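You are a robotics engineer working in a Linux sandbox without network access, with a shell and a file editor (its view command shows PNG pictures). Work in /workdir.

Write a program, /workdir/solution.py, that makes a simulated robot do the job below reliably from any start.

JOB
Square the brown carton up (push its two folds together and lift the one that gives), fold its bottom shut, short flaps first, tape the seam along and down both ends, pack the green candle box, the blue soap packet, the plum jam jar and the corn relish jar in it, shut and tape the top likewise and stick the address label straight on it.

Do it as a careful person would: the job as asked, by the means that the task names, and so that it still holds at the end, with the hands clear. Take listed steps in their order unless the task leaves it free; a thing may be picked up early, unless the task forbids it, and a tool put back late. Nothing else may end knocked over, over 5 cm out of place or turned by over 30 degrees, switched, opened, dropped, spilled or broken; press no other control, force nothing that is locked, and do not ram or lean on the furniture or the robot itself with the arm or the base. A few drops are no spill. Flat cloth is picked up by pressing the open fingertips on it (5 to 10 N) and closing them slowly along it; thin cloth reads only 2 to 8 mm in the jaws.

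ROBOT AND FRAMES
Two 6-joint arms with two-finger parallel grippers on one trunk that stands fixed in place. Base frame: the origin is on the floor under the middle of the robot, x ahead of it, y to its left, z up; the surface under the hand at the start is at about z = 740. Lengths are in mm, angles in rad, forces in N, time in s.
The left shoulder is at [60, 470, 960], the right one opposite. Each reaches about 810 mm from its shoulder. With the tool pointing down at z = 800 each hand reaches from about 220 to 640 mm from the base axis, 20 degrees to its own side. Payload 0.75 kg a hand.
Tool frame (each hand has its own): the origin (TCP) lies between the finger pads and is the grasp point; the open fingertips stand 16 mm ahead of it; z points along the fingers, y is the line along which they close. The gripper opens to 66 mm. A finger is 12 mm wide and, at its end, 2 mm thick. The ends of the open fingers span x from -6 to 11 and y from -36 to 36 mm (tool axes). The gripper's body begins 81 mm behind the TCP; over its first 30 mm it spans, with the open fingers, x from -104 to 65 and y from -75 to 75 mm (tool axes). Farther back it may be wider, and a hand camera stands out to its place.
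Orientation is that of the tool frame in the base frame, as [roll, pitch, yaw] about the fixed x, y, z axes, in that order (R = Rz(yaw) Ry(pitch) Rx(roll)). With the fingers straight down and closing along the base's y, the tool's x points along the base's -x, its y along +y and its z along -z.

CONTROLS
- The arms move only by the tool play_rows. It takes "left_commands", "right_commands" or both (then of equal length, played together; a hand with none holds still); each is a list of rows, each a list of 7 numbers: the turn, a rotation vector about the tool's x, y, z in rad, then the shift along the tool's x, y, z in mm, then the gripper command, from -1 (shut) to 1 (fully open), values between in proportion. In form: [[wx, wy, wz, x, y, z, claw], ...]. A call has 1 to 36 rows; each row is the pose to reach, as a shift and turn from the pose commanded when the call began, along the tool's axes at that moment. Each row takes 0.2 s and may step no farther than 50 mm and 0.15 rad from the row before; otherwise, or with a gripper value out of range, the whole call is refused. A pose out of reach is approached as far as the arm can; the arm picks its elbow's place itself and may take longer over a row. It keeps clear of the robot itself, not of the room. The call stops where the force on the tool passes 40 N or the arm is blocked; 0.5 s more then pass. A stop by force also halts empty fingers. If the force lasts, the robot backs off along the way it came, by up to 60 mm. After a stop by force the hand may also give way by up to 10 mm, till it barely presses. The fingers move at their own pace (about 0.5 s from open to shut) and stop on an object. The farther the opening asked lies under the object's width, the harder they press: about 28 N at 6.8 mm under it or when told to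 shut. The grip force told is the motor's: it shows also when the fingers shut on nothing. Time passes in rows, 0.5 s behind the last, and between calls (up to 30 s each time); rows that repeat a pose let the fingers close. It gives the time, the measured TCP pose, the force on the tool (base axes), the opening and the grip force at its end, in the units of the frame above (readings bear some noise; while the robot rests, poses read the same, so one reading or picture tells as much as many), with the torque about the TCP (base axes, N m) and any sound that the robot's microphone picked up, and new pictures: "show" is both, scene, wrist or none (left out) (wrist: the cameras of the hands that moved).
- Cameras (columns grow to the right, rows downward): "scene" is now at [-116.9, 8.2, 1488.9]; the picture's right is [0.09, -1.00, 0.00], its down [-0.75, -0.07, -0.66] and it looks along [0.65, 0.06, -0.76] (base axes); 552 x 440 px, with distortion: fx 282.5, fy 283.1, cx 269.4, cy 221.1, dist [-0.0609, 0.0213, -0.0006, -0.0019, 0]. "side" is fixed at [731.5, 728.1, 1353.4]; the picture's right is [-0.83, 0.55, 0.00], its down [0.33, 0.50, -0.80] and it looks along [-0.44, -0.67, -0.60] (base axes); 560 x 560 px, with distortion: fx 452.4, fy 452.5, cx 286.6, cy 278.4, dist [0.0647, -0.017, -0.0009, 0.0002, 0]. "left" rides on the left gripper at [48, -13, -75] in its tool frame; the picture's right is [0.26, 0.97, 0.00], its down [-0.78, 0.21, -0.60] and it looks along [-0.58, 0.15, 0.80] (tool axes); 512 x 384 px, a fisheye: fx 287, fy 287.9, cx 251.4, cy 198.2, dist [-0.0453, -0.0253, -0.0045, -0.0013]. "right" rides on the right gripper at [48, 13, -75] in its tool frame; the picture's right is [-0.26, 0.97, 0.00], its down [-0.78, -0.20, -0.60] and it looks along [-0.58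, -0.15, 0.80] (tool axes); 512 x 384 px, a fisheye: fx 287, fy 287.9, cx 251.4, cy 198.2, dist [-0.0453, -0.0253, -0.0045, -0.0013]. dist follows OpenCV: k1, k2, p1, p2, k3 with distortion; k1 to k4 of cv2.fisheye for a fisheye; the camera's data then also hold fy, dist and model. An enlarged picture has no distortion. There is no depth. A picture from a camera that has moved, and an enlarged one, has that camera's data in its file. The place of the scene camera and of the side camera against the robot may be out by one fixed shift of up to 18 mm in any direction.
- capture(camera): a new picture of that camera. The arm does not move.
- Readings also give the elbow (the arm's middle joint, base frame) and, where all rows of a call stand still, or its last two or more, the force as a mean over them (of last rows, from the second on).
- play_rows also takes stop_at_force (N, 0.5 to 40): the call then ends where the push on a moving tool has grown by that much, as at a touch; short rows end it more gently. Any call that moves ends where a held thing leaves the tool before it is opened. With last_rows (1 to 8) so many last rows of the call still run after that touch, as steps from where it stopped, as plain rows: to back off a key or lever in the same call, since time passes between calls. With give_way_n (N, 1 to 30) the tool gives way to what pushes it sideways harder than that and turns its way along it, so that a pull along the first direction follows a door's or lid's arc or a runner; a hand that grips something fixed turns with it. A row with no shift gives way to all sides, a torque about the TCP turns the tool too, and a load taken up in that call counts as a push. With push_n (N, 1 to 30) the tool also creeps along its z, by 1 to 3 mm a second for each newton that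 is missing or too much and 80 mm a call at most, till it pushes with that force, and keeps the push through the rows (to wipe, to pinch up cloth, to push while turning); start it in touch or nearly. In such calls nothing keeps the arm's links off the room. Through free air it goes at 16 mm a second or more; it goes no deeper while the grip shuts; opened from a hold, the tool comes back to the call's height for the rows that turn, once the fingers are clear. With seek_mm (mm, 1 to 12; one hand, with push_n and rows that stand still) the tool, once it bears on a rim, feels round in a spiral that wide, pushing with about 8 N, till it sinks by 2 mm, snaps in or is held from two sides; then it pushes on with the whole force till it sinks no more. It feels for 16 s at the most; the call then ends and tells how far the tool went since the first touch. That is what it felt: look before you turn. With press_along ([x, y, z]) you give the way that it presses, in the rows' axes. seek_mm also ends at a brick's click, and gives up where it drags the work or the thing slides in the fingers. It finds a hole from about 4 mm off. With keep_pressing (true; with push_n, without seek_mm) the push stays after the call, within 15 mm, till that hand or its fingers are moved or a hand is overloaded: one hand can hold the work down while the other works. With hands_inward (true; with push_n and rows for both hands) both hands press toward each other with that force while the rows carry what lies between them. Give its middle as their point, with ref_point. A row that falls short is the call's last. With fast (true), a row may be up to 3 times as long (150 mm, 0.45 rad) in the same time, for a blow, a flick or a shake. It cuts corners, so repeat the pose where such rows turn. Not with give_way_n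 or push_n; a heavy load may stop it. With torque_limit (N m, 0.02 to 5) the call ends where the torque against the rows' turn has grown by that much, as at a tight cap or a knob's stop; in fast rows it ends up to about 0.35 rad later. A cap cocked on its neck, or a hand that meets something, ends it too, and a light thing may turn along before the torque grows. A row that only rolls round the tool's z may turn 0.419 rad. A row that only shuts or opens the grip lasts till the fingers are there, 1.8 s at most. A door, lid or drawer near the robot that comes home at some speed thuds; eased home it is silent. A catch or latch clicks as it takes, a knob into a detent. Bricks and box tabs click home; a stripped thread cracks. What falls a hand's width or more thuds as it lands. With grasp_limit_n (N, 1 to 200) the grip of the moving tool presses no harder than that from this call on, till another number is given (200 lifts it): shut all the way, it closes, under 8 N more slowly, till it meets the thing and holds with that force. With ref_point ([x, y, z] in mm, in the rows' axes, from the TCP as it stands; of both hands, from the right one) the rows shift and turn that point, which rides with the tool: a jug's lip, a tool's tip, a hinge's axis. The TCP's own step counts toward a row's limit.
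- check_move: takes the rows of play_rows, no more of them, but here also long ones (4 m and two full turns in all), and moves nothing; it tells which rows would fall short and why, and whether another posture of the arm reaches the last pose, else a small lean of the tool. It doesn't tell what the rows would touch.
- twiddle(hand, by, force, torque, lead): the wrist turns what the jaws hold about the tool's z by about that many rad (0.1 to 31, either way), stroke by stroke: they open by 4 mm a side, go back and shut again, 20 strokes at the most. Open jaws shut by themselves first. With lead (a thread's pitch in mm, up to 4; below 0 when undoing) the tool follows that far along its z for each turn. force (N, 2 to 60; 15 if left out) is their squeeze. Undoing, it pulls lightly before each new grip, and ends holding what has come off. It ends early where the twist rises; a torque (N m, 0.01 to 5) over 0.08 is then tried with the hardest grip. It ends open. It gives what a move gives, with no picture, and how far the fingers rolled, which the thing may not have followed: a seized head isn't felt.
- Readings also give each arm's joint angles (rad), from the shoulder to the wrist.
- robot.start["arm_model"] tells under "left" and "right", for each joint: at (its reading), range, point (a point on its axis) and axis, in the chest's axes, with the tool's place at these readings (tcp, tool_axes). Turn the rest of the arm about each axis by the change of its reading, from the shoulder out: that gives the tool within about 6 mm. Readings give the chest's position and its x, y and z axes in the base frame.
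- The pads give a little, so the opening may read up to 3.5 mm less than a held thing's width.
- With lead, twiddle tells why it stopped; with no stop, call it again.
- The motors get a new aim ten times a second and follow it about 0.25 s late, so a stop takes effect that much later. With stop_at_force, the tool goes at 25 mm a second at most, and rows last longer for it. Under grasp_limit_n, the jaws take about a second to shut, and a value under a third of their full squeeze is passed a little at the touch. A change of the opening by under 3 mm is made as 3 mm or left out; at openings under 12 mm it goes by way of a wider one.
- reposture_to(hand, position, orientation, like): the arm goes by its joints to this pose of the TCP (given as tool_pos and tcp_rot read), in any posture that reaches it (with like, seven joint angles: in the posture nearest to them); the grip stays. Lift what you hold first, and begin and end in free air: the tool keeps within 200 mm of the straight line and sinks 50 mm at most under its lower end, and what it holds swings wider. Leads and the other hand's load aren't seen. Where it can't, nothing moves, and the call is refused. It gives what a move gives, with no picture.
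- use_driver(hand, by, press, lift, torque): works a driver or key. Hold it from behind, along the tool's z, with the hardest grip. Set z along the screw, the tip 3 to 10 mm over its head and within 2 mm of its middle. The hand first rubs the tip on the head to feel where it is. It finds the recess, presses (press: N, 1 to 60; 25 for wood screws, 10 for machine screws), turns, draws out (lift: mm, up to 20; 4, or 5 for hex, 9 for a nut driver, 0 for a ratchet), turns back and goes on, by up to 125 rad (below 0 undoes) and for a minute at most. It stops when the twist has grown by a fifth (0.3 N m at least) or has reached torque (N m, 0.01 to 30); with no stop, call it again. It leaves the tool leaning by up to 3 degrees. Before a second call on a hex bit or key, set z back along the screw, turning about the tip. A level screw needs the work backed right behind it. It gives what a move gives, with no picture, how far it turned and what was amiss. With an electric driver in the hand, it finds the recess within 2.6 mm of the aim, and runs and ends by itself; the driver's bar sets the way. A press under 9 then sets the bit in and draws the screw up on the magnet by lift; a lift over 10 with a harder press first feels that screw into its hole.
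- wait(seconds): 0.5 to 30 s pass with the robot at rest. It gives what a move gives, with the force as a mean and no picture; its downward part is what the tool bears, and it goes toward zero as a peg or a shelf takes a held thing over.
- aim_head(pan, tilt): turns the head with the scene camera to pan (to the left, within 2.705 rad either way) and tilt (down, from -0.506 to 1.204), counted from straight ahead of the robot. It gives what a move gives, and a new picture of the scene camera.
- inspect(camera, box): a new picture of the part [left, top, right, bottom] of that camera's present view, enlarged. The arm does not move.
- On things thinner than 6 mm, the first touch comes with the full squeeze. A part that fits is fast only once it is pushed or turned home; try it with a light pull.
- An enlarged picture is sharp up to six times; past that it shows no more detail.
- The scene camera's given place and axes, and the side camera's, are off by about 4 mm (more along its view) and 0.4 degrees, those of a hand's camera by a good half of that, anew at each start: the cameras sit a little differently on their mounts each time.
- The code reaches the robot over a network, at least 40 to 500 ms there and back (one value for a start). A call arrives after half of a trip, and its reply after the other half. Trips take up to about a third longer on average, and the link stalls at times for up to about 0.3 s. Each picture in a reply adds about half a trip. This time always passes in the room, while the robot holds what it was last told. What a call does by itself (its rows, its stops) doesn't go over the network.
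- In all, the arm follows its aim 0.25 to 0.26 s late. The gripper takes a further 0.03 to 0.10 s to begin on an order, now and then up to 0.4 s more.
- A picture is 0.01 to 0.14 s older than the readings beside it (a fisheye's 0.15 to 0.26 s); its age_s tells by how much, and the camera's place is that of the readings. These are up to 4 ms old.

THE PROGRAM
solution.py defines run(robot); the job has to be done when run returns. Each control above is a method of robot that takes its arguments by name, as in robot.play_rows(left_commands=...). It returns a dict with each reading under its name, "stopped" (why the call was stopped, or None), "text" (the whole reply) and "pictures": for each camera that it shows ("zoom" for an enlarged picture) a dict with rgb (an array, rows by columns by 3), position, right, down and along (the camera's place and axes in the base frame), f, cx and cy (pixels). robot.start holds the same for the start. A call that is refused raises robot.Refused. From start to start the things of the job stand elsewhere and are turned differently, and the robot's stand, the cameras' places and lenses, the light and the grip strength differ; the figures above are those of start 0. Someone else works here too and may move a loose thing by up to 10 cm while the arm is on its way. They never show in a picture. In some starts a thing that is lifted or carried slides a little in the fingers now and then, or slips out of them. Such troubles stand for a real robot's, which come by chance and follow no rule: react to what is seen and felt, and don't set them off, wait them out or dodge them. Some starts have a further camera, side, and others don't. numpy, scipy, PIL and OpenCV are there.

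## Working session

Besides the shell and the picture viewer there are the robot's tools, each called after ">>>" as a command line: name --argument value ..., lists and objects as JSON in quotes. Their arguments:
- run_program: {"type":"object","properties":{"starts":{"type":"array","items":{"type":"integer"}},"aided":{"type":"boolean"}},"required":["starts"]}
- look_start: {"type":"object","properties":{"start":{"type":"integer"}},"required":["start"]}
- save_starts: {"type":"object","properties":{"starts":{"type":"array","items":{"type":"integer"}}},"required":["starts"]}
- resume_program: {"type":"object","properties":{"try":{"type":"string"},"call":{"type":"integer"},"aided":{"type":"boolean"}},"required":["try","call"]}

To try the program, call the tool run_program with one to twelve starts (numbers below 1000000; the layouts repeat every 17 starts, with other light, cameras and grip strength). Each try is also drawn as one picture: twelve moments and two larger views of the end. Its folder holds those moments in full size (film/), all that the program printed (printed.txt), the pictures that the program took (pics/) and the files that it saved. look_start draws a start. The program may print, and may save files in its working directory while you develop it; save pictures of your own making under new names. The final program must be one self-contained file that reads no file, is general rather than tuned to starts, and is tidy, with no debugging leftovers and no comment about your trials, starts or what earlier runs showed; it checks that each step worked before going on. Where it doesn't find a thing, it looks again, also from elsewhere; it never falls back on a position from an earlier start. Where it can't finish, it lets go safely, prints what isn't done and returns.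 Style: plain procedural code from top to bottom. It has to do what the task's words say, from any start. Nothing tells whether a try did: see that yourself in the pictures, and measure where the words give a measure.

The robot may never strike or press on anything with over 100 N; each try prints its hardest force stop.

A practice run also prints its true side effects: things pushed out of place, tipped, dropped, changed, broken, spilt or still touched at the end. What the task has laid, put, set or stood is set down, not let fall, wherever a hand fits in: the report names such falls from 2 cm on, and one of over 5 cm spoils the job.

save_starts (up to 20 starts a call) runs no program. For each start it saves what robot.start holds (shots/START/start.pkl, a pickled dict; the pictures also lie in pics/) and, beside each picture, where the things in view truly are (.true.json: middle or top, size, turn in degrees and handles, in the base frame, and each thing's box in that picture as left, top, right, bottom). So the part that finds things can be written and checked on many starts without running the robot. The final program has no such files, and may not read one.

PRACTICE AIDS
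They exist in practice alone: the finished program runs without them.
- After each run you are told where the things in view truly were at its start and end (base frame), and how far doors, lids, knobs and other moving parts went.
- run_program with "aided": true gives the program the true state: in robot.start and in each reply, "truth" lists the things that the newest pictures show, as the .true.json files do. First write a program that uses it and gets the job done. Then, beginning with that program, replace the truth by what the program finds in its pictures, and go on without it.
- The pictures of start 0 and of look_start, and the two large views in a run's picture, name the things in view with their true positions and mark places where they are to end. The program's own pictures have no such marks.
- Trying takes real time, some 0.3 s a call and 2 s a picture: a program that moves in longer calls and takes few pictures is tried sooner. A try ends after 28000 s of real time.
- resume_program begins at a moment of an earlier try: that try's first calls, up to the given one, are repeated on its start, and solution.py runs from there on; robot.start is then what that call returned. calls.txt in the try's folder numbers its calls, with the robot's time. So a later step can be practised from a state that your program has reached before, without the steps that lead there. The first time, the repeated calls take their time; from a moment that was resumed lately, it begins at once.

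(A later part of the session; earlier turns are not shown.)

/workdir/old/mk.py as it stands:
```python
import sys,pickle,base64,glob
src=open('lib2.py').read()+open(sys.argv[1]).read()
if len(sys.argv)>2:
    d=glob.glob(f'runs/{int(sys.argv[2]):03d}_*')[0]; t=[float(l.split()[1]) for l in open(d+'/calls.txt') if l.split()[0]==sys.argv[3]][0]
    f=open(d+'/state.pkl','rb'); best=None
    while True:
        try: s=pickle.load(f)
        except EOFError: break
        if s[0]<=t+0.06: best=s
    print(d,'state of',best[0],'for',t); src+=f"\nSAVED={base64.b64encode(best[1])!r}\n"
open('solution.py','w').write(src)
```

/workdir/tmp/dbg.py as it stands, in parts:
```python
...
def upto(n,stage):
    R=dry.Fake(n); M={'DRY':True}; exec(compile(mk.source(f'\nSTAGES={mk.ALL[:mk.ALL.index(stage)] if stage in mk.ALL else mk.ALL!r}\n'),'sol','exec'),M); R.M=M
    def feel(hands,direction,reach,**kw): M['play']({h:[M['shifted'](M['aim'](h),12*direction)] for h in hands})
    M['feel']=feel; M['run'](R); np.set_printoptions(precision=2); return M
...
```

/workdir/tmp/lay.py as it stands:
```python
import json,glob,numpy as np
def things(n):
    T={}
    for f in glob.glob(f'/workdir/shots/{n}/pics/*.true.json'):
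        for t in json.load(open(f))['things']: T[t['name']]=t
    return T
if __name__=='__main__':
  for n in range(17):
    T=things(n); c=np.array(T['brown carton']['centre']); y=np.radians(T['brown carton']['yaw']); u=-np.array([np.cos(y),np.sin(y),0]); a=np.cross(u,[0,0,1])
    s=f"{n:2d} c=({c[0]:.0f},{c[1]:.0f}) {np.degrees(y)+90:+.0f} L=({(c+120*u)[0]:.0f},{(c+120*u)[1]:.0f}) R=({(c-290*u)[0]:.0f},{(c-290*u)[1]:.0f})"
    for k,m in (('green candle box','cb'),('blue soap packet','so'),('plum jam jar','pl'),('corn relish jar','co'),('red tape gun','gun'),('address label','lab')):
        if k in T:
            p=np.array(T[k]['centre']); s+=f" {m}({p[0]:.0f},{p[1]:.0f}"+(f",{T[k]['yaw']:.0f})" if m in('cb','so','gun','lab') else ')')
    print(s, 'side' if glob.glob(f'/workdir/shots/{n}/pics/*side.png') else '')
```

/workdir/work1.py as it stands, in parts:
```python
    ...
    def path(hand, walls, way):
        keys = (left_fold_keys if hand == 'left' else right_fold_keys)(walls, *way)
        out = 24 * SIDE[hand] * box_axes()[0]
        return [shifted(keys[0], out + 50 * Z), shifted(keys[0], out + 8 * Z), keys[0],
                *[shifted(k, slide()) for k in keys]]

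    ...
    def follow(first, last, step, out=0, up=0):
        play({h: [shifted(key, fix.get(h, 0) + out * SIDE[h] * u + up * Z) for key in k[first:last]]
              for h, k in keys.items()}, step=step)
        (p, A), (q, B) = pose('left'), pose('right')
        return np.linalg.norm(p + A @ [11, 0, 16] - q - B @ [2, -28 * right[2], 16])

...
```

```bash
cd /workdir; cat work2.py; cat dev.py; cat mk.py; cat dry.py
```

```text
# ------------------------------------------------------------------- taping
# Gun axes: x runs from the handle to the nose, y toward the roll, z up while it lies.

ROLLER = np.array([141, -50.5, 0])
GRIP = np.array([-55, -17, -4.0])
GUN_IN_HAND = (turn(Y, 14) @ np.diag([1.0, -1, -1])).T
GUN_BALLS = np.array([(141, -50, -14, 14), (141, -50, 14, 14), (110, -35, 0, 30), (32, 8, 0, 58),
                      (-35, -15, -5, 26), (-90, -17, 0, 16), (-140, -17, 0, 16)], float)
GUN_HULL = np.array([centre + radius * heading(yaw) + z * Z for yaw in range(0, 360, 15)
                     for centre, radius, zs in ((ROLLER, 12, (-28, 26)), ([32, 8, 0], 54, (-24, 24))) for z in zs]
                    + [(-35, -35, -29), (-35, 10, -29)])


def gun_axes(yaw, dip, roll):
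    return turn(Z, yaw) @ turn(Y, dip) @ turn(X, roll)


def gun_key(roller, G):
    """The key that brings the held gun's roller to a point and its axes to G."""
    offset, held = WORLD['hold']
    R = G @ held.T
    return roller - R @ offset, R, 0


def taping_key(a, b, c, dip):
    return gun_key(at(a, b, c), gun_axes(yaw_of(-WORLD['box']['u']), dip, 90))


def raising_keys():
    """The gun is too heavy to lift lying flat, so it is turned upright with its nose on the table."""
    centre, yaw = WORLD['things']['red tape gun']
    lying = gun_axes(yaw, 0, 0)
    keys = []
    for dip, roll, swing in ((0, 0, 0), (10, 0, 0), (25, 10, 0), (40, 30, -5), (55, 50, -14), (70, 70, -25),
                             (80, 90, -35)):
        G = gun_axes(yaw + swing, dip, roll)
        nose = centre + lying @ (ROLLER + 0.7 * (1 - cosd(dip)) * (GRIP - ROLLER))
        nose[2] = TABLE - ((GUN_HULL - ROLLER) @ G.T)[:, 2].min()
        keys.append(gun_key(nose, G))
    return keys + [shifted(keys[-1], 60 * Z), gun_key(nose + 180 * Z, gun_axes(yaw - 45, 82, 90))]


def take_gun():
    WORLD['hold'] = GUN_IN_HAND @ (ROLLER - GRIP), GUN_IN_HAND

    def options():
        keys = raising_keys()
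        return [[shifted(keys[0], 60 * Z, 54), shifted(keys[0], 0, 54), *keys, taping_key(0, 150, 60, 85),
                 taping_key(-160, 0, 0, 92), taping_key(150, 0, -60, 20)]]

    keys = approach({'left': options}, look_at_gun, ('carton', 'arm', 'red tape gun'))['left']
    move('left', keys[1], step=15)
    jaws('left', 0)
    if not 15 < gap('left') < 28:
        raise Trouble('the handle is not between the fingers')
    ARM['left']['load'] = np.c_[(GUN_BALLS[:, :3] - GRIP) @ GUN_IN_HAND.T, GUN_BALLS[:, 3]]
    WORLD['gun block'] = WORLD['blocks'].pop('red tape gun')
    move('left', *keys[3:9], step=15, bend=4.5)
    move('left', *keys[9:11], step=25, bend=4.5)
    note('gun up')


def roll(*places, step=8):
    keys = [taping_key(*place) for place in places]
    check('left', keys)
    LINK['heard'] = ''
    move('left', *keys, step=step, bend=4.5)
    log('   roller', where(pose('left')[0] + pose('left')[1] @ WORLD['hold'][0]), 'lag', [round(lag('left', d)) for d in (*box_axes(), Z)], gap('left'), LINK['heard'])


def aim_gun(*place):
    """Bring the roller to a place in free air, and put right how the gun is seen to hang there."""
    for _ in range(3):
        move('left', taping_key(*place), step=15, bend=4.5)
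        settle('left')
        before = WORLD['hold']
        look_at_held_gun()
        if np.linalg.norm(WORLD['hold'][0] - before[0]) < 4 and angle_between(WORLD['hold'][1], before[1]) < 3:
            return


def tape_seam():
    roll((40, 170, 50, 85), (-120, 120, 50, 92), (-165, 20, 25, 95), step=25)
    aim_gun(-165, 0, -20, 95)
    roll((-150, 0, -62, 95), (-135, 0, -62, 95))
    roll((-126, 0, -62, 95), step=4); see_roller()
    roll((-126, 0, -40, 95), step=5)
    roll((-126, 0, -20, 95), step=5)
    roll((-126, 0, -5, 95), step=5)
    roll((-150, 0, 0, 92), (-145, 0, 35, 88)); see_roller()
    aim_gun(-114, 0, 35, 85)
    roll((-114, 0, 14, 85), (-114, 0, -2, 85), step=5)
    roll((-80, 0, -2, 82)); see_roller()
    u, n = box_axes()
    move('right', shifted(aim('right'), 35 * Z), shifted(aim('right'), 60 * Z - 150 * n), step=20)
    roll((0, 0, -2, 80))
    roll((100, 0, -2, 78))
    roll((118, 0, -2, 78), step=5); see_roller()
    look_at_carton()
    keys = approach({'right': lambda: [[tips_at(at(-165, 0, 20), R, 56), tips_at(at(-140, 0, -22), R, 56),
                                        tips_at(at(-122, 0, -22), R, 56)]
                                       for R in (slanting(0, lean, flip) for lean in (50, 40) for flip in (-1, 1))]},
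                    look_at_carton)['right']
    move('right', *keys[1:], step=10)
    roll((118, 0, 30, 70), (160, 0, 25, 45), step=12)
    aim_gun(160, 0, -8, 18)
    roll((138, 0, -8, 18))
    roll((124, 0, -8, 18), step=4)
    roll((124, 0, -40, 18), step=5)
    roll((124, 0, -66, 18), step=5); see_roller()
    roll((131, 0, -66, 35), (131, 0, -66, 45), (131, 0, -66, 55), step=5)
    roll((170, 0, -60, 55), (165, 30, 50, 70), step=15); see_roller(at(120, 0, -20))
    withdraw('right', 60)


def put_gun_back():
    keys = raising_keys()[::-1]
    check('left', keys[:1])
    move('left', *keys[:2], step=25, bend=4.5)
    settle('left')
    look_at_held_gun()
    keys = raising_keys()[::-1]
    move('left', *keys[2:], step=12, bend=4.5)
    ARM['left']['load'] = None
    jaws('left', 54)
    nudge('left', 80 * Z)
    WORLD['blocks']['red tape gun'] = WORLD['gun block']
    look_at_gun()


# ================= development harness (never in the final program) =================
import pickle, base64, traceback
np.set_printoptions(precision=1, suppress=True, linewidth=200)
DRY = globals().get('DRY', False)
def log(*a):
    if DRY:
        if 'option' in str(a[0]): print(*a)
    else:
        with open('log.txt', 'a') as f: print(f"[{LINK.get('calls',0)} {LINK['reply']['time']}]", *a, file=f)
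def save_state():
    if DRY: return
    with open('state.pkl', 'ab') as f: pickle.dump((LINK['calls'], pickle.dumps((ARM, {k: v for k, v in WORLD.items() if k != 'truth'}))), f)
class Counting:
    def __init__(s, robot): s._r = robot
    def __getattr__(s, n):
        f = getattr(s._r, n)
        if n in ('start', 'Refused'): return f
        def call(**kw):
            r = f(**kw); LINK['calls'] += 1
            for t in r.get('truth', []): WORLD.setdefault('truth', {})[t['name']] = t
            x = [l[:170] for l in r['text'].split('\n') if l.startswith(('stopped', 'heard')) or 'leant' in l or 'out of reach' in l]
            if x: log('!!', x)
            if r.get('pictures') and 'truth' in r and not DRY:
                with open('truth.pkl', 'ab') as g: pickle.dump((LINK['calls'], LINK.get('stage'), r['truth'], {h: (joints(h), gap(h)) for h in HANDS}, dict(WORLD.get('box', {}))), g)
            return r
        return call
def note(tag):
    if DRY: return
    log(tag, *[f"{h[0]}: e={pose(h)[0]-aim(h)[0]} ae={angle_between(pose(h)[1],aim(h)[1]):.1f} gap={gap(h)}" for h in HANDS])
_choose = choose
def choose(hand, options, skip=('carton', 'arm'), held=False):
    i, q = _choose(hand, options, skip, held); keys = options[i]; Q = trace(hand, keys, q)
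    c = clearances(hand, Q, max(k[2] for k in keys), skip); c = {n: round(v.min()) for n, v in c.items() if v.min() < (5 if DRY else 15) and n != 'table' and (n!='stand' or v.min()<-12)}
    m = min(map(joint_margin, Q)); b = np.abs(Q[:, 4]).min()
    if not DRY or c or m < 0.1 or b < 0.1 or Q[:,2].min()-CRANK<0.25 or globals().get('VERBOSE'): log(f"   {LINK.get('stage')} {hand} option {i}/{len(options)} margin {m:.2f} q4 {b:.2f} elbow {Q[:,2].min()-CRANK:.2f}", c)
    return i, q
def true_carton():
    T = WORLD['truth']; t = T['brown carton']; seen = {t['name']: t for t in LINK['last_truth']}
    s = ' '.join(''.join(w[0] for w in n.split()[2:]) + f"={v['now']:.0f}" for n, v in sorted(seen.items()) if n.startswith('brown carton') and 'now' in v)
    ws = [abs(k - seen['brown carton ' + w + ' wall']['now']) for w, k in (('left', 0), ('right', 0), ('back', 180)) if 'brown carton ' + w + ' wall' in seen]
    wall = ws[0] if ws else WORLD.get('box',{'wall':0})['wall']; u = -heading(t['yaw']); c = np.array(t['centre'])
    lying = t['tilt'] < 45
    if lying: middle = c - SHORT / 2 * cosd(wall) * u
    elif u @ heading(STATION_YAW) > 0: middle = c - SHORT / 2 * (u * cosd(wall) + np.cross(Z, u) * sind(wall))
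    else: u = -u; middle = c - SHORT / 2 * (-u * cosd(wall) + np.cross(Z, u) * sind(wall))
    return middle, u, wall, f"tilt={t['tilt']} z={t['foot_top_z']} " + s
def set_things(names):
    T = WORLD['truth']
    for n in names:
        if n not in T: continue
        t = T[n]; R = turn(Z, t['yaw']); WORLD.setdefault('things', {})[n] = (np.array(t['centre']), t['yaw'])
        if n == 'address label': WORLD['blocks']['feeder'] = block(np.array(t['centre']) + R @ [0, 14, -37], [120, 142, 78], R)
        else: WORLD['blocks'][n] = block(t['centre'], t['size'], R)
def project(pic, P):
    d = np.asarray(P, float) - pic['position']; x, y, z = d @ pic['right'], d @ pic['down'], d @ pic['along']
    return np.stack([pic['cx'] + pic['f'] * x / z, pic['cy'] + pic['f'] * y / z], -1)
def zoom_on(P, half, camera='scene'):
    pic = WORLD['views'][camera]; c = project(pic, P); w = half * pic['f'] / np.linalg.norm(P - pic['position']); k = 440 / 552 if camera == 'scene' else 1
    r = LINK['robot'].inspect(camera=camera, box=[int(max(0, c[0] - w)), int(max(0, c[1] - w * k)), int(min(551, c[0] + w)), int(min(439, c[1] + w * k))])
    LINK['last_truth'] = r.get('truth', []); return r
def look_at_table():
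    r = LINK['robot'].aim_head(pan=0.0, tilt=0.9); LINK['last_truth'] = r['truth']
    WORLD['views'] = {c: {k: v for k, v in p.items() if k != 'rgb'} for c, p in {**LINK['robot'].start['pictures'], **r['pictures']}.items()}
    set_things([*GOODS, 'red tape gun', 'address label']); middle, u, wall, s = true_carton()
    set_box(state='lying', middle=middle, u=u, wall=0)
    if not DRY: zoom_on(np.array([420, 330, 760.]), 300); zoom_on(WORLD['things']['address label'][0], 150)
def look_at_carton():
    if DRY: return
    zoom_on(WORLD['blocks']['carton'][0], 290); middle, u, wall, s = true_carton(); box = WORLD['box']
    log(f"look {middle[:2]} yaw {yaw_of(u):.0f} wall {wall:.0f} (off {(middle-box['middle'])[:2]} {wrap(yaw_of(u)-yaw_of(box['u'])):.0f} {wall-box['wall']:.0f})", s)
    set_box(middle=middle, u=u, wall=wall); set_things([n for n in GOODS if n in WORLD['blocks']])
def run(robot):
    LINK['calls'] = globals().get('CALLS', 0); connect(Counting(robot))
    WORLD['truth'] = {t['name']: t for t in robot.start.get('truth', [])}
    if 'SAVED' in globals():
        a, w = pickle.loads(base64.b64decode(SAVED)); ARM.update(a); WORLD.update(w)
    for stage in STAGES:
        LINK['stage'] = stage
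        if not DRY: log('=====', stage); save_state()
        try: eval(stage if '(' in stage else stage + '()')
        except Trouble as e:
            print('TROUBLE in', stage, e, [f.name+':'+str(f.lineno) for f in traceback.extract_tb(e.__traceback__)[2:]]); log('TROUBLE', e); return finish()
    if not DRY: log('===== end'); save_state(); print('done', LINK['reply']['time']); finish()
def finish():
    if DRY: return
    zoom_on(WORLD['blocks']['carton'][0], 300, 'side' if 'side' in WORLD['views'] else 'scene'); log('END', true_carton()[3])
def check(hand, keys):
    Q = trace(hand, [aim(hand), *keys], ARM[hand]['q'])
    if Q is None: return
    c = clearances(hand, Q, 22, ('carton',)); c = {n: round(v.min()) for n, v in c.items() if v.min() < 10 and (n != 'stand' or v.min() < -12)}
    m = min(map(joint_margin, Q)); b = np.abs(Q[:, 4]).min()
    if c or m < 0.1 or b < 0.15 or Q[:,2].min()-CRANK < 0.35: log(f"   {LINK.get('stage')} option: check {where(keys[-1][0]+keys[-1][1]@WORLD['hold'][0]).round()} margin {m:.2f} q4 {b:.2f} elbow {Q[:,2].min()-CRANK:.2f}", c)
def gun_seen(P):
    for cam in ('scene', 'side'):
        t = {t['name']: t for t in zoom_on(P, 230, cam).get('truth', [])}.get('red tape gun')
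        if t: return t
    log('no gun in truth')
def look_at_gun():
    if DRY: return
    old = WORLD['things'].get('red tape gun', (np.array([550, 380, 769.]),))[0]; t = gun_seen(old); set_things(['red tape gun', *[n for n in GOODS if n in WORLD['blocks']]]); log('gun', t and (t['centre'], t['yaw'], t['tilt']))
def look_at_held_gun():
    if DRY: return
    p, R = pose('left'); offset, held = WORLD['hold']; t = gun_seen(p + R @ (offset - held @ ROLLER))
    if not t: return
    G = R @ GUN_IN_HAND; v = unit(G.T @ (np.array(t['handles'][0]) - t['centre'])); w = np.cross(unit([-93.3, -17.2, 0]), v)
    G = G @ Rotation.from_rotvec(w).as_matrix(); roller = np.array(t['centre']) + G @ ROLLER
    WORLD['hold'] = R.T @ (roller - p), R.T @ G; log('   held', np.degrees(w), 'roller', where(roller), 'was', where(p + R @ offset))
def see_roller(P=None):
    if not DRY: zoom_on(pose('left')[0] + pose('left')[1] @ WORLD['hold'][0] if P is None else P, 130, 'scene' if P is None and where(pose('left')[0])[0] < 100 else 'side')
DRY_WIDTH = {'take_gun': 22}
"""mk.py FIRST LAST [TRY_FOLDER] : solution.py for the stages FIRST..LAST (resumed at FIRST from that try)"""
import sys,pickle,base64,glob,re,os
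ALL=[l.strip() for l in open('stages.txt') if l.strip()]
def source(extra=''):
    return ''.join(open(f).read() for f in ['core.py','model.py']+sorted(glob.glob('work?.py'))+['dev.py'])+(open('exp.py').read() if os.path.exists('exp.py') else '')+extra
if __name__=='__main__':
    a,b=sys.argv[1:3]; i=ALL.index(a); stages=ALL[i:ALL.index(b)+1] if b in ALL else b.split(';')
    extra=f'\nSTAGES={stages!r}\n'
    if len(sys.argv)>3:
        d=glob.glob(f'runs/{int(sys.argv[3]):03d}_*')[0]; marks=[l for l in open(d+'/log.txt') if '=====' in l]
        line=[l for l in marks if l.split('===== ')[1].strip()==a] or [marks[-1]]
        call=int(line[0][1:].split()[0]); f=open(d+'/state.pkl','rb')
        while True:
            s=pickle.load(f)
            if s[0]==call: break
        extra+=f'CALLS={call}\nSAVED={base64.b64encode(s[1])!r}\n'; print('resume',os.path.basename(d),'call',call,line[0].strip())
    open('solution.py','w').write(source(extra))
"""Kinematics-only stand-in: dry.py [-v] START... (all stages)"""
import sys,pickle,json,glob,time,numpy as np
from scipy.spatial.transform import Rotation as Rot
import core as K, mk
class Fake:
    class Refused(Exception): pass
    def __init__(s,n):
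        s.start=pickle.load(open(f'shots/{n}/start.pkl','rb')); T={}
        for f in glob.glob(f'shots/{n}/pics/*.true.json'):
            for t in json.load(open(f))['things']: T[t['name']]=t
        if 'red tape gun' not in T:
            c,y={4:((480,370),-82),9:((640,330),-82),13:((610,450),-82),14:((560,390),-60),16:((570,470),-82)}[n]
            T['red tape gun']={'name':'red tape gun','centre':[*c,769],'size':[307,125,58],'yaw':y}
        s.start['truth']=list(T.values()); s.r=dict(s.start); s.calls=0; s.pics=0
        s.cmd={h:(np.array(s.r[h+'_tool_pos']),Rot.from_euler('xyz',s.r[h+'_tcp_rot']).as_matrix()) for h in K.HANDS}
        s.q={h:np.delete(np.array(s.r[h+'_joint angles']),2) for h in K.HANDS}; s.qc={h:s.q[h].copy() for h in K.HANDS}
    def out(s,dt=0.1):
        s.calls+=1; s.r=dict(s.r); s.r['time']=round(s.r['time']+dt,1); s.r['stopped']=None; s.r['text']=''; return s.r
    def play_rows(s,**kw):
        r=s.out(0)
        for h in K.HANDS:
            rows=kw.get(h+'_commands')
            if not rows: continue
            assert len(rows)<=36
            p0,R0=s.cmd[h]
            for row in rows:
                p=p0+R0@row[3:6]; R=R0@Rot.from_rotvec(row[:3]).as_matrix(); q=K.inverse(h,p,R,s.qc[h])
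                if q is None: print('DRY: out of reach',s.M['LINK']['stage'],h,p); continue
                if np.abs(q-s.qc[h]).max()>0.7: print('DRY: jump',s.M['LINK']['stage'],h,p,(q-s.qc[h]).round(2).tolist())
                s.qc[h]=q; w,sag=K.softness(q); s.q[h]=np.clip(s.q[h],q+sag-w,q+sag+w)
            s.cmd[h]=(p,R); pm,Rm=K.forward(h,s.q[h])
            r[h+'_tool_pos']=pm.tolist(); r[h+'_tcp_rot']=Rot.from_matrix(Rm).as_euler('xyz').tolist()
            r[h+'_joint angles']=np.insert(s.q[h],2,0).tolist(); r[h+'_finger_gap']=max(33*(1+rows[-1][6]),s.width()); n=len(rows)
        r['time']=round(r['time']+0.2*n+0.6,1)
        return r
    def width(s): return s.M.get('DRY_WIDTH',{}).get(s.M['LINK'].get('stage','').split('(')[0],2.5) if not s.M['LINK'].get('dry width') else s.M['LINK']['dry width']
    def wait(s,seconds): return s.out(seconds)
    def capture(s,camera): return s.out()
    def inspect(s,camera,box): return s.out()
    def aim_head(s,pan,tilt): return s.out()
def one(n):
    import io,contextlib
    buf=io.StringIO()
    with contextlib.redirect_stdout(buf):
        t=time.time(); R=Fake(n); M={'DRY':True,'VERBOSE':'-v' in sys.argv}; exec(compile(mk.source(f'\nSTAGES={mk.ALL!r}\n'),'sol','exec'),M); R.M=M
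        def feel(hands,direction,reach,**kw): M['play']({h:[M['shifted'](M['aim'](h),12*direction)] for h in hands})
        M['feel']=feel; M['run'](R)
    return f"--- {n}: {R.calls} calls {R.r['time']} s, cpu {time.time()-t:.0f}\n"+buf.getvalue()
if __name__=='__main__':
    from multiprocessing import Pool
    starts=[int(a) for a in sys.argv[1:] if a[0]!='-'] or range(17)
    with Pool(2) as P:
        for s in P.imap(one,starts): print(s,end='')
```

```bash
cd /workdir; export OMP_NUM_THREADS=1; nproc; free -g | head -2; time python3 dry.py 2>&1 | cut -c1-200 | head -90; python3 tmp/lay.py | head -40
```

```text
1
               total        used        free      shared  buff/cache   available
Mem:               3           0           3           0           0           3
--- 0: 108 calls 280.3 s, cpu 2
   square_up left option 29/81 margin 0.50 q4 0.58 elbow 1.54 {'blue soap packet': -1}
   square_up left option 0/1 margin 0.50 q4 0.58 elbow 1.54 {'blue soap packet': -1}
   tape_seam option: check [-80.  -0.  -2.] margin 0.91 q4 0.87 elbow 1.64 {'arm': -5}
--- 1: 105 calls 275.9 s, cpu 3
   square_up left option 0/81 margin 0.49 q4 0.57 elbow 1.52 {'blue soap packet': 3}
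   square_up left option 0/1 margin 0.49 q4 0.57 elbow 1.51 {'blue soap packet': 3}
   tape_seam option: check [-80.  -0.  -2.] margin 0.91 q4 0.87 elbow 1.64 {'arm': -5}
--- 2: 105 calls 280.1 s, cpu 2
   take_gun left option 0/1 margin 0.09 q4 0.69 elbow 0.81 {}
   tape_seam option: check [-80.  -0.  -2.] margin 0.90 q4 0.85 elbow 1.63 {'arm': -5}
--- 3: 105 calls 278.3 s, cpu 2
   square_up left option 1/81 margin 0.39 q4 0.53 elbow 1.31 {'blue soap packet': 4}
   square_up left option 0/1 margin 0.39 q4 0.53 elbow 1.29 {'blue soap packet': 4}
   take_gun left option 0/1 margin 0.09 q4 0.70 elbow 1.09 {}
   tape_seam option: check [-80.  -0.  -2.] margin 0.91 q4 0.87 elbow 1.64 {'arm': -5}
--- 4: 113 calls 300.5 s, cpu 2
   square_up left option 28/81 margin 0.57 q4 0.37 elbow 1.71 {'blue soap packet': -6, 'plum jam jar': 0, 'corn relish jar': -8}
   square_up left option 0/1 margin 0.57 q4 0.37 elbow 1.71 {'blue soap packet': -6, 'plum jam jar': 0, 'corn relish jar': -8}
   tape_seam option: check [-80.  -0.  -2.] margin 0.91 q4 0.87 elbow 1.64 {'arm': -5}
--- 5: 108 calls 274.1 s, cpu 3
   take_gun left option 0/1 margin 0.01 q4 0.69 elbow 1.47 {}
DRY: jump take_gun left [428.9 374.2 947.5] [-0.07, 0.01, -0.01, 3.0, 3.59, -3.17]
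DRY: jump tape_seam left [ 303.7  169.6 1168. ] [0.09, 0.02, -0.03, -3.06, -1.41, 3.06]
   tape_seam option: check [-80.  -0.  -2.] margin 0.91 q4 0.87 elbow 1.64 {'arm': -5}
DRY: jump put_gun_back left [428.1 371.2 947.5] [0.0, 0.06, -0.01, 3.14, 3.55, -3.16]
DRY: jump put_gun_back left [430.8 376.1 952.5] [0.07, -0.01, 0.0, -2.99, -3.52, 3.16]
--- 6: 109 calls 281.9 s, cpu 2
   square_up left option 0/81 margin 0.37 q4 0.44 elbow 1.26 {'blue soap packet': 2}
   square_up left option 0/1 margin 0.37 q4 0.44 elbow 1.24 {'blue soap packet': 2}
   tape_seam option: check [-80.  -0.  -2.] margin 0.91 q4 0.87 elbow 1.64 {'arm': -5}
--- 7: 105 calls 280.1 s, cpu 2
   tape_seam option: check [-80.  -0.  -2.] margin 0.91 q4 0.87 elbow 1.64 {'arm': -5}
--- 8: 65 calls 170.9 s, cpu 2
TROUBLE in take_gun the left hand cannot reach [630. 362. 825.] ['take_gun:924', 'approach:463', 'choose:1035', 'choose:402']
--- 9: 105 calls 281.1 s, cpu 2
   square_up left option 14/81 margin 0.07 q4 0.69 elbow 0.67 {}
   square_up left option 0/1 margin 0.07 q4 0.69 elbow 0.67 {}
   take_gun left option 0/1 margin 0.06 q4 0.69 elbow 0.43 {}
   tape_seam option: check [-80.  -0.  -2.] margin 0.90 q4 0.84 elbow 1.62 {'arm': -5}
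--- 10: 108 calls 293.5 s, cpu 2
   square_up right option 6/8 margin 0.75 q4 0.60 elbow 1.52 {'feeder': -12}
   square_up right option 0/1 margin 0.75 q4 0.60 elbow 1.52 {'feeder': -12}
   take_gun left option 0/1 margin 0.10 q4 0.68 elbow 0.51 {}
   tape_seam option: check [-80.  -0.  -2.] margin 0.89 q4 0.83 elbow 1.61 {'arm': -5}
--- 11: 25 calls 56.7 s, cpu 0
   square_up right option 6/8 margin 0.70 q4 0.56 elbow 1.37 {'feeder': -21}
   square_up right option 0/1 margin 0.70 q4 0.56 elbow 1.37 {'feeder': -21}
   square_up left option 32/54 margin 0.46 q4 0.26 elbow 2.13 {'corn relish jar': -2}
   square_up left option 0/1 margin 0.46 q4 0.26 elbow 2.12 {'corn relish jar': -2}
TROUBLE in square_up the left hand cannot reach [335. 245. 855.] ['square_up:667', 'move:261', 'play:231', 'commands_for:217']
--- 12: 105 calls 275.9 s, cpu 2
   tape_seam option: check [-80.  -0.  -2.] margin 0.91 q4 0.87 elbow 1.64 {'arm': -5}
--- 13: 104 calls 277.1 s, cpu 2
   tape_seam option: check [-80.  -0.  -2.] margin 0.90 q4 0.84 elbow 1.62 {'arm': -5}
--- 14: 111 calls 297.1 s, cpu 3
   take_gun left option 0/1 margin 0.06 q4 0.70 elbow 1.04 {}
   tape_seam option: check [-80.  -0.  -2.] margin 0.91 q4 0.87 elbow 1.64 {'arm': -5}
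--- 15: 110 calls 286.3 s, cpu 2
   square_up left option 19/54 margin 0.44 q4 0.49 elbow 1.42 {'plum jam jar': -8}
   square_up left option 0/1 margin 0.44 q4 0.49 elbow 1.42 {'plum jam jar': -8}
   tape_seam option: check [-80.  -0.  -2.] margin 0.91 q4 0.87 elbow 1.64 {'arm': -5}
--- 16: 104 calls 275.7 s, cpu 2
   tape_seam option: check [-80.  -0.  -2.] margin 0.91 q4 0.87 elbow 1.64 {'arm': -5}
 0 c=(330,102) +5 L=(320,222) R=(355,-187) cb(404,404,-83) so(418,279,7) pl(293,464) co(319,370) gun(596,426,-77) lab(419,-360,-74) side
 1 c=(415,105) +0 L=(415,225) R=(415,-185) cb(333,484,-99) so(410,298,-4) pl(335,375) co(324,295) gun(550,406,-82) lab(495,-300,-90) side
 2 c=(426,11) +4 L=(418,131) R=(446,-278) cb(463,357,-48) so(468,209,14) pl(332,316) co(377,233) gun(609,350,-82) lab(472,-403,-129) side
 3 c=(415,5) +0 L=(415,125) R=(415,-285) cb(415,325,98) so(410,198,-4) pl(311,368) co(305,205) gun(550,306,-82) lab(495,-400,-90) side
 4 c=(339,39) +13 L=(312,156) R=(404,-244) cb(309,364,-99) so(314,245,4) pl(228,348) co(223,235) lab(408,-361,-88) side
 5 c=(315,105) +0 L=(315,225) R=(315,-185) cb(301,426,119) so(302,311,-111) pl(205,405) co(205,305) gun(450,406,-82) lab(395,-300,-90) side
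 6 c=(306,-20) -3 L=(312,100) R=(291,-310) cb(287,407,162) so(327,176,84) pl(253,296) co(242,206) gun(498,318,-81) lab(434,-411,-126) side
 7 c=(403,64) +0 L=(403,184) R=(403,-226) cb(413,453,-109) so(441,319,-40) pl(288,420) co(305,323) gun(586,428,-95) lab(471,-297,-98) side
 8 c=(447,-31) +22 L=(402,80) R=(556,-300) cb(499,329,-92) so(513,203,61) pl(382,314) co(398,206) gun(654,310,-82) lab(656,-368,-80) side
 9 c=(466,-82) -19 L=(505,31) R=(372,-356) cb(473,333,-102) so(472,110,-12) pl(369,322) co(360,135) lab(574,-412,-79) side
10 c=(458,-57) -3 L=(464,63) R=(443,-347) cb(422,253,-20) so(459,398,127) pl(347,357) co(340,148) gun(620,272,-94) lab(463,-422,-121) side
11 c=(322,52) +10 L=(301,170) R=(372,-234) cb(359,437,-92) so(363,340,-1) pl(282,440) co(273,312) gun(517,445,-100) lab(407,-308,-123) side
12 c=(393,115) +1 L=(391,235) R=(398,-175) cb(403,466,85) so(370,341,16) pl(307,489) co(279,276) gun(551,402,-88) lab(428,-322,-59) side
13 c=(468,83) -19 L=(507,196) R=(374,-191) cb(461,463,-77) so(373,302,78) pl(478,327) co(337,486) lab(430,-314,-68) side
14 c=(348,-29) +12 L=(323,88) R=(408,-313) cb(390,375,84) so(288,239,179) pl(315,392) co(335,171) lab(536,-420,-112) side
15 c=(345,48) +15 L=(314,164) R=(420,-232) cb(300,455,-8) so(450,298,-113) pl(313,335) co(274,252) gun(586,379,-81) lab(401,-343,-126) side
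16 c=(359,124) +2 L=(355,244) R=(369,-166) cb(450,439,-88) so(396,326,16) pl(299,486) co(288,373) lab(448,-246,-77) side
real	0m20.376s
user	0m37.557s
sys	0m0.587s
```

View /workdir/start0/pics/000_side.png

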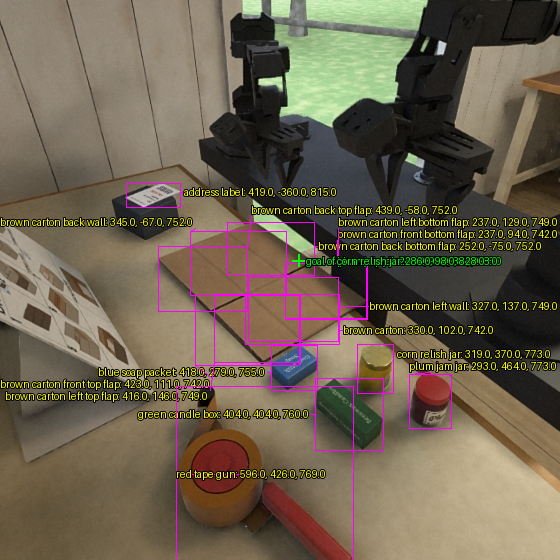

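```bash
cd /workdir; cat tmp/dbg.py; cat vis.py; cat tmp/mont.py; ls old; ls tmp | head -50
```

```text
import sys; sys.path.insert(0,'/workdir'); import dry,mk,numpy as np
def upto(n,stage):
    R=dry.Fake(n); M={'DRY':True}; exec(compile(mk.source(f'\nSTAGES={mk.ALL[:mk.ALL.index(stage)] if stage in mk.ALL else mk.ALL!r}\n'),'sol','exec'),M); R.M=M
    def feel(hands,direction,reach,**kw): M['play']({h:[M['shifted'](M['aim'](h),12*direction)] for h in hands})
    M['feel']=feel; M['run'](R); np.set_printoptions(precision=2); return M
def follow(M,h,keys):
    for q in M['postures'](h,*keys[0][:2]):
        out=[]
        for k in keys:
            q2=M['inverse'](h,k[0],k[1],q)
            out.append(None if q2 is None else q2.round(2).tolist()); q=q if q2 is None else q2
        print(*out,sep='\n'); print()
import numpy as np, cv2, json
from PIL import Image
def load(f):
    j=json.load(open(f.replace('.png','.json'))); j={k:(np.array(v) if isinstance(v,list) else v) for k,v in j.items()}
    j['rgb']=np.array(Image.open(f).convert('RGB')); return j
def project(pic,P):
    d=np.asarray(P,float)-pic['position']; x,y,z=d@pic['right'],d@pic['down'],d@pic['along']
    k=pic.get('dist'); fy=pic.get('fy',pic['f'])
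    if pic.get('model')=='fisheye':
        r=np.hypot(x,y)+1e-9; t=np.arctan2(r,z); s=t*(1+k[0]*t**2+k[1]*t**4+k[2]*t**6+k[3]*t**8)/r; a,b=x*s,y*s
    else:
        z=np.maximum(z,1e-3); a,b=x/z,y/z
        if k is not None:
            r=a*a+b*b; s=1+k[0]*r+k[1]*r*r+k[4]*r**3
            a,b=a*s+2*k[2]*a*b+k[3]*(r+2*a*a),b*s+k[2]*(r+2*b*b)+2*k[3]*a*b
    return np.stack([pic['cx']+pic['f']*a,pic['cy']+fy*b],-1)
def ortho(pic,O,ex,ey,xs,ys):
    P=O+xs[None,:,None]*ex+ys[:,None,None]*ey; u=project(pic,P).astype(np.float32)
    return cv2.remap(pic['rgb'],u[...,0],u[...,1],cv2.INTER_CUBIC)
def grid(im,xs,ys,step=20):
    im=im.copy()
    for v in range(int(np.ceil(xs.min()/step))*step,int(xs.max())+1,step):
        i=int(np.argmin(abs(xs-v))); im[::3,i]=(0,255,255); cv2.putText(im,str(v),(i+2,10),0,0.35,(0,0,255))
    for v in range(int(np.ceil(ys.min()/step))*step,int(ys.max())+1,step):
        i=int(np.argmin(abs(ys-v))); im[i,::3]=(0,255,255); cv2.putText(im,str(v),(2,i-2),0,0.35,(0,0,255))
    return im
import sys
from PIL import Image, ImageDraw
def mont(files,cols,out='tmp/m.png',scale=1.0,label=True):
    ims=[Image.open(f).convert('RGB') for f in files]
    if scale!=1: ims=[i.resize((int(i.width*scale),int(i.height*scale)),Image.LANCZOS) for i in ims]
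    W=max(i.width for i in ims);H=max(i.height for i in ims)
    rows=(len(ims)+cols-1)//cols
    M=Image.new('RGB',(W*cols,H*rows))
    for k,(im,f) in enumerate(zip(ims,files)):
        if label: ImageDraw.Draw(im).text((3,3),f.split('/')[-1],fill=(255,255,0))
        M.paste(im,((k%cols)*W,(k//cols)*H))
    M.save(out)
if __name__=='__main__':
    mont(sys.argv[3:],int(sys.argv[1]),scale=float(sys.argv[2]))
dry.py
e1.py
e10.py
e11.py
e12.py
e13.py
e2.py
e3.py
e4.py
e5.py
e6.py
e7.py
e8.py
e9.py
g0.py
g1.py
g2.py
g3.py
g4.py
g5.py
job.py
kin.py
lib0.py
lib1.py
lib2.py
mk.py
an.py
dbg.py
gk.py
gt.py
lay.py
leaf.py
m.png
mont.py
o.py
plan.py
room.py
s.py
slab.py
st.py
summ.py
t.py
t1.py
t2.py
```

```bash
cd /workdir; export OMP_NUM_THREADS=1; cat > tmp/t.py <<'E'
import sys; sys.path.insert(0,'/workdir/tmp'); from dbg import *
for n in (8,5):
    M=upto(n,'take_gun'); M['WORLD']['hold']=M['GUN_IN_HAND']@(M['ROLLER']-M['GRIP']),M['GUN_IN_HAND']
    k=M['raising_keys'](); follow(M,'left',[M['shifted'](k[0],60*M['Z'])]+k)
E
python3 tmp/t.py | grep -v option
```

```text
[0.26, 1.14, 0.48, -0.22, 1.62, 1.97]
None
None
None
[0.51, 0.98, 0.85, -1.08, 1.43, 2.24]
[0.55, 0.81, 1.3, -1.64, 1.14, 2.56]
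[0.48, 0.71, 1.68, 0.68, -1.07, -0.11]
[0.28, 0.7, 1.83, -0.16, -1.21, 0.27]
[0.28, 0.55, 1.85, -0.17, -1.08, 0.3]
[0.21, 0.33, 1.74, -0.54, -0.83, 0.63]

[0.26, 1.14, 0.48, 2.92, -1.62, -1.17]
None
None
None
[0.51, 0.98, 0.85, 2.06, -1.43, -0.9]
[0.55, 0.81, 1.3, 1.5, -1.14, -0.58]
[0.48, 0.71, 1.68, 0.68, -1.07, -0.11]
[0.28, 0.7, 1.83, -0.16, -1.21, 0.27]
[0.28, 0.55, 1.85, -0.17, -1.08, 0.3]
[0.21, 0.33, 1.74, -0.54, -0.83, 0.63]

[0.16, 0.34, 1.98, -0.3, 0.92, 2.06]
[0.16, 0.49, 1.99, -0.34, 0.76, 2.13]
[0.24, 0.46, 1.94, -0.48, 0.96, 2.27]
[0.39, 0.38, 1.96, -0.75, 1.15, 2.53]
[0.56, 0.32, 2.1, -1.2, 1.21, 2.81]
[0.64, 0.3, 2.33, 1.37, -1.28, -0.04]
[0.52, 0.35, 2.59, 0.62, -1.52, 0.21]
[0.08, 0.46, 2.67, -0.34, -1.79, 0.19]
[0.08, 0.14, 2.7, -0.33, -1.52, 0.28]
[-0.04, -0.31, 2.53, -0.73, -1.08, 0.72]

[0.16, 0.34, 1.98, 2.85, -0.92, -1.08]
[0.16, 0.49, 1.99, 2.8, -0.76, -1.01]
[0.24, 0.46, 1.94, 2.66, -0.96, -0.87]
[0.39, 0.38, 1.96, 2.39, -1.15, -0.61]
[0.56, 0.32, 2.1, 1.94, -1.21, -0.33]
[0.64, 0.3, 2.33, 1.37, -1.28, -0.04]
[0.52, 0.35, 2.59, 0.62, -1.52, 0.21]
[0.08, 0.46, 2.67, -0.34, -1.79, 0.19]
[0.08, 0.14, 2.7, -0.33, -1.52, 0.28]
[-0.04, -0.31, 2.53, -0.73, -1.08, 0.72]
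```

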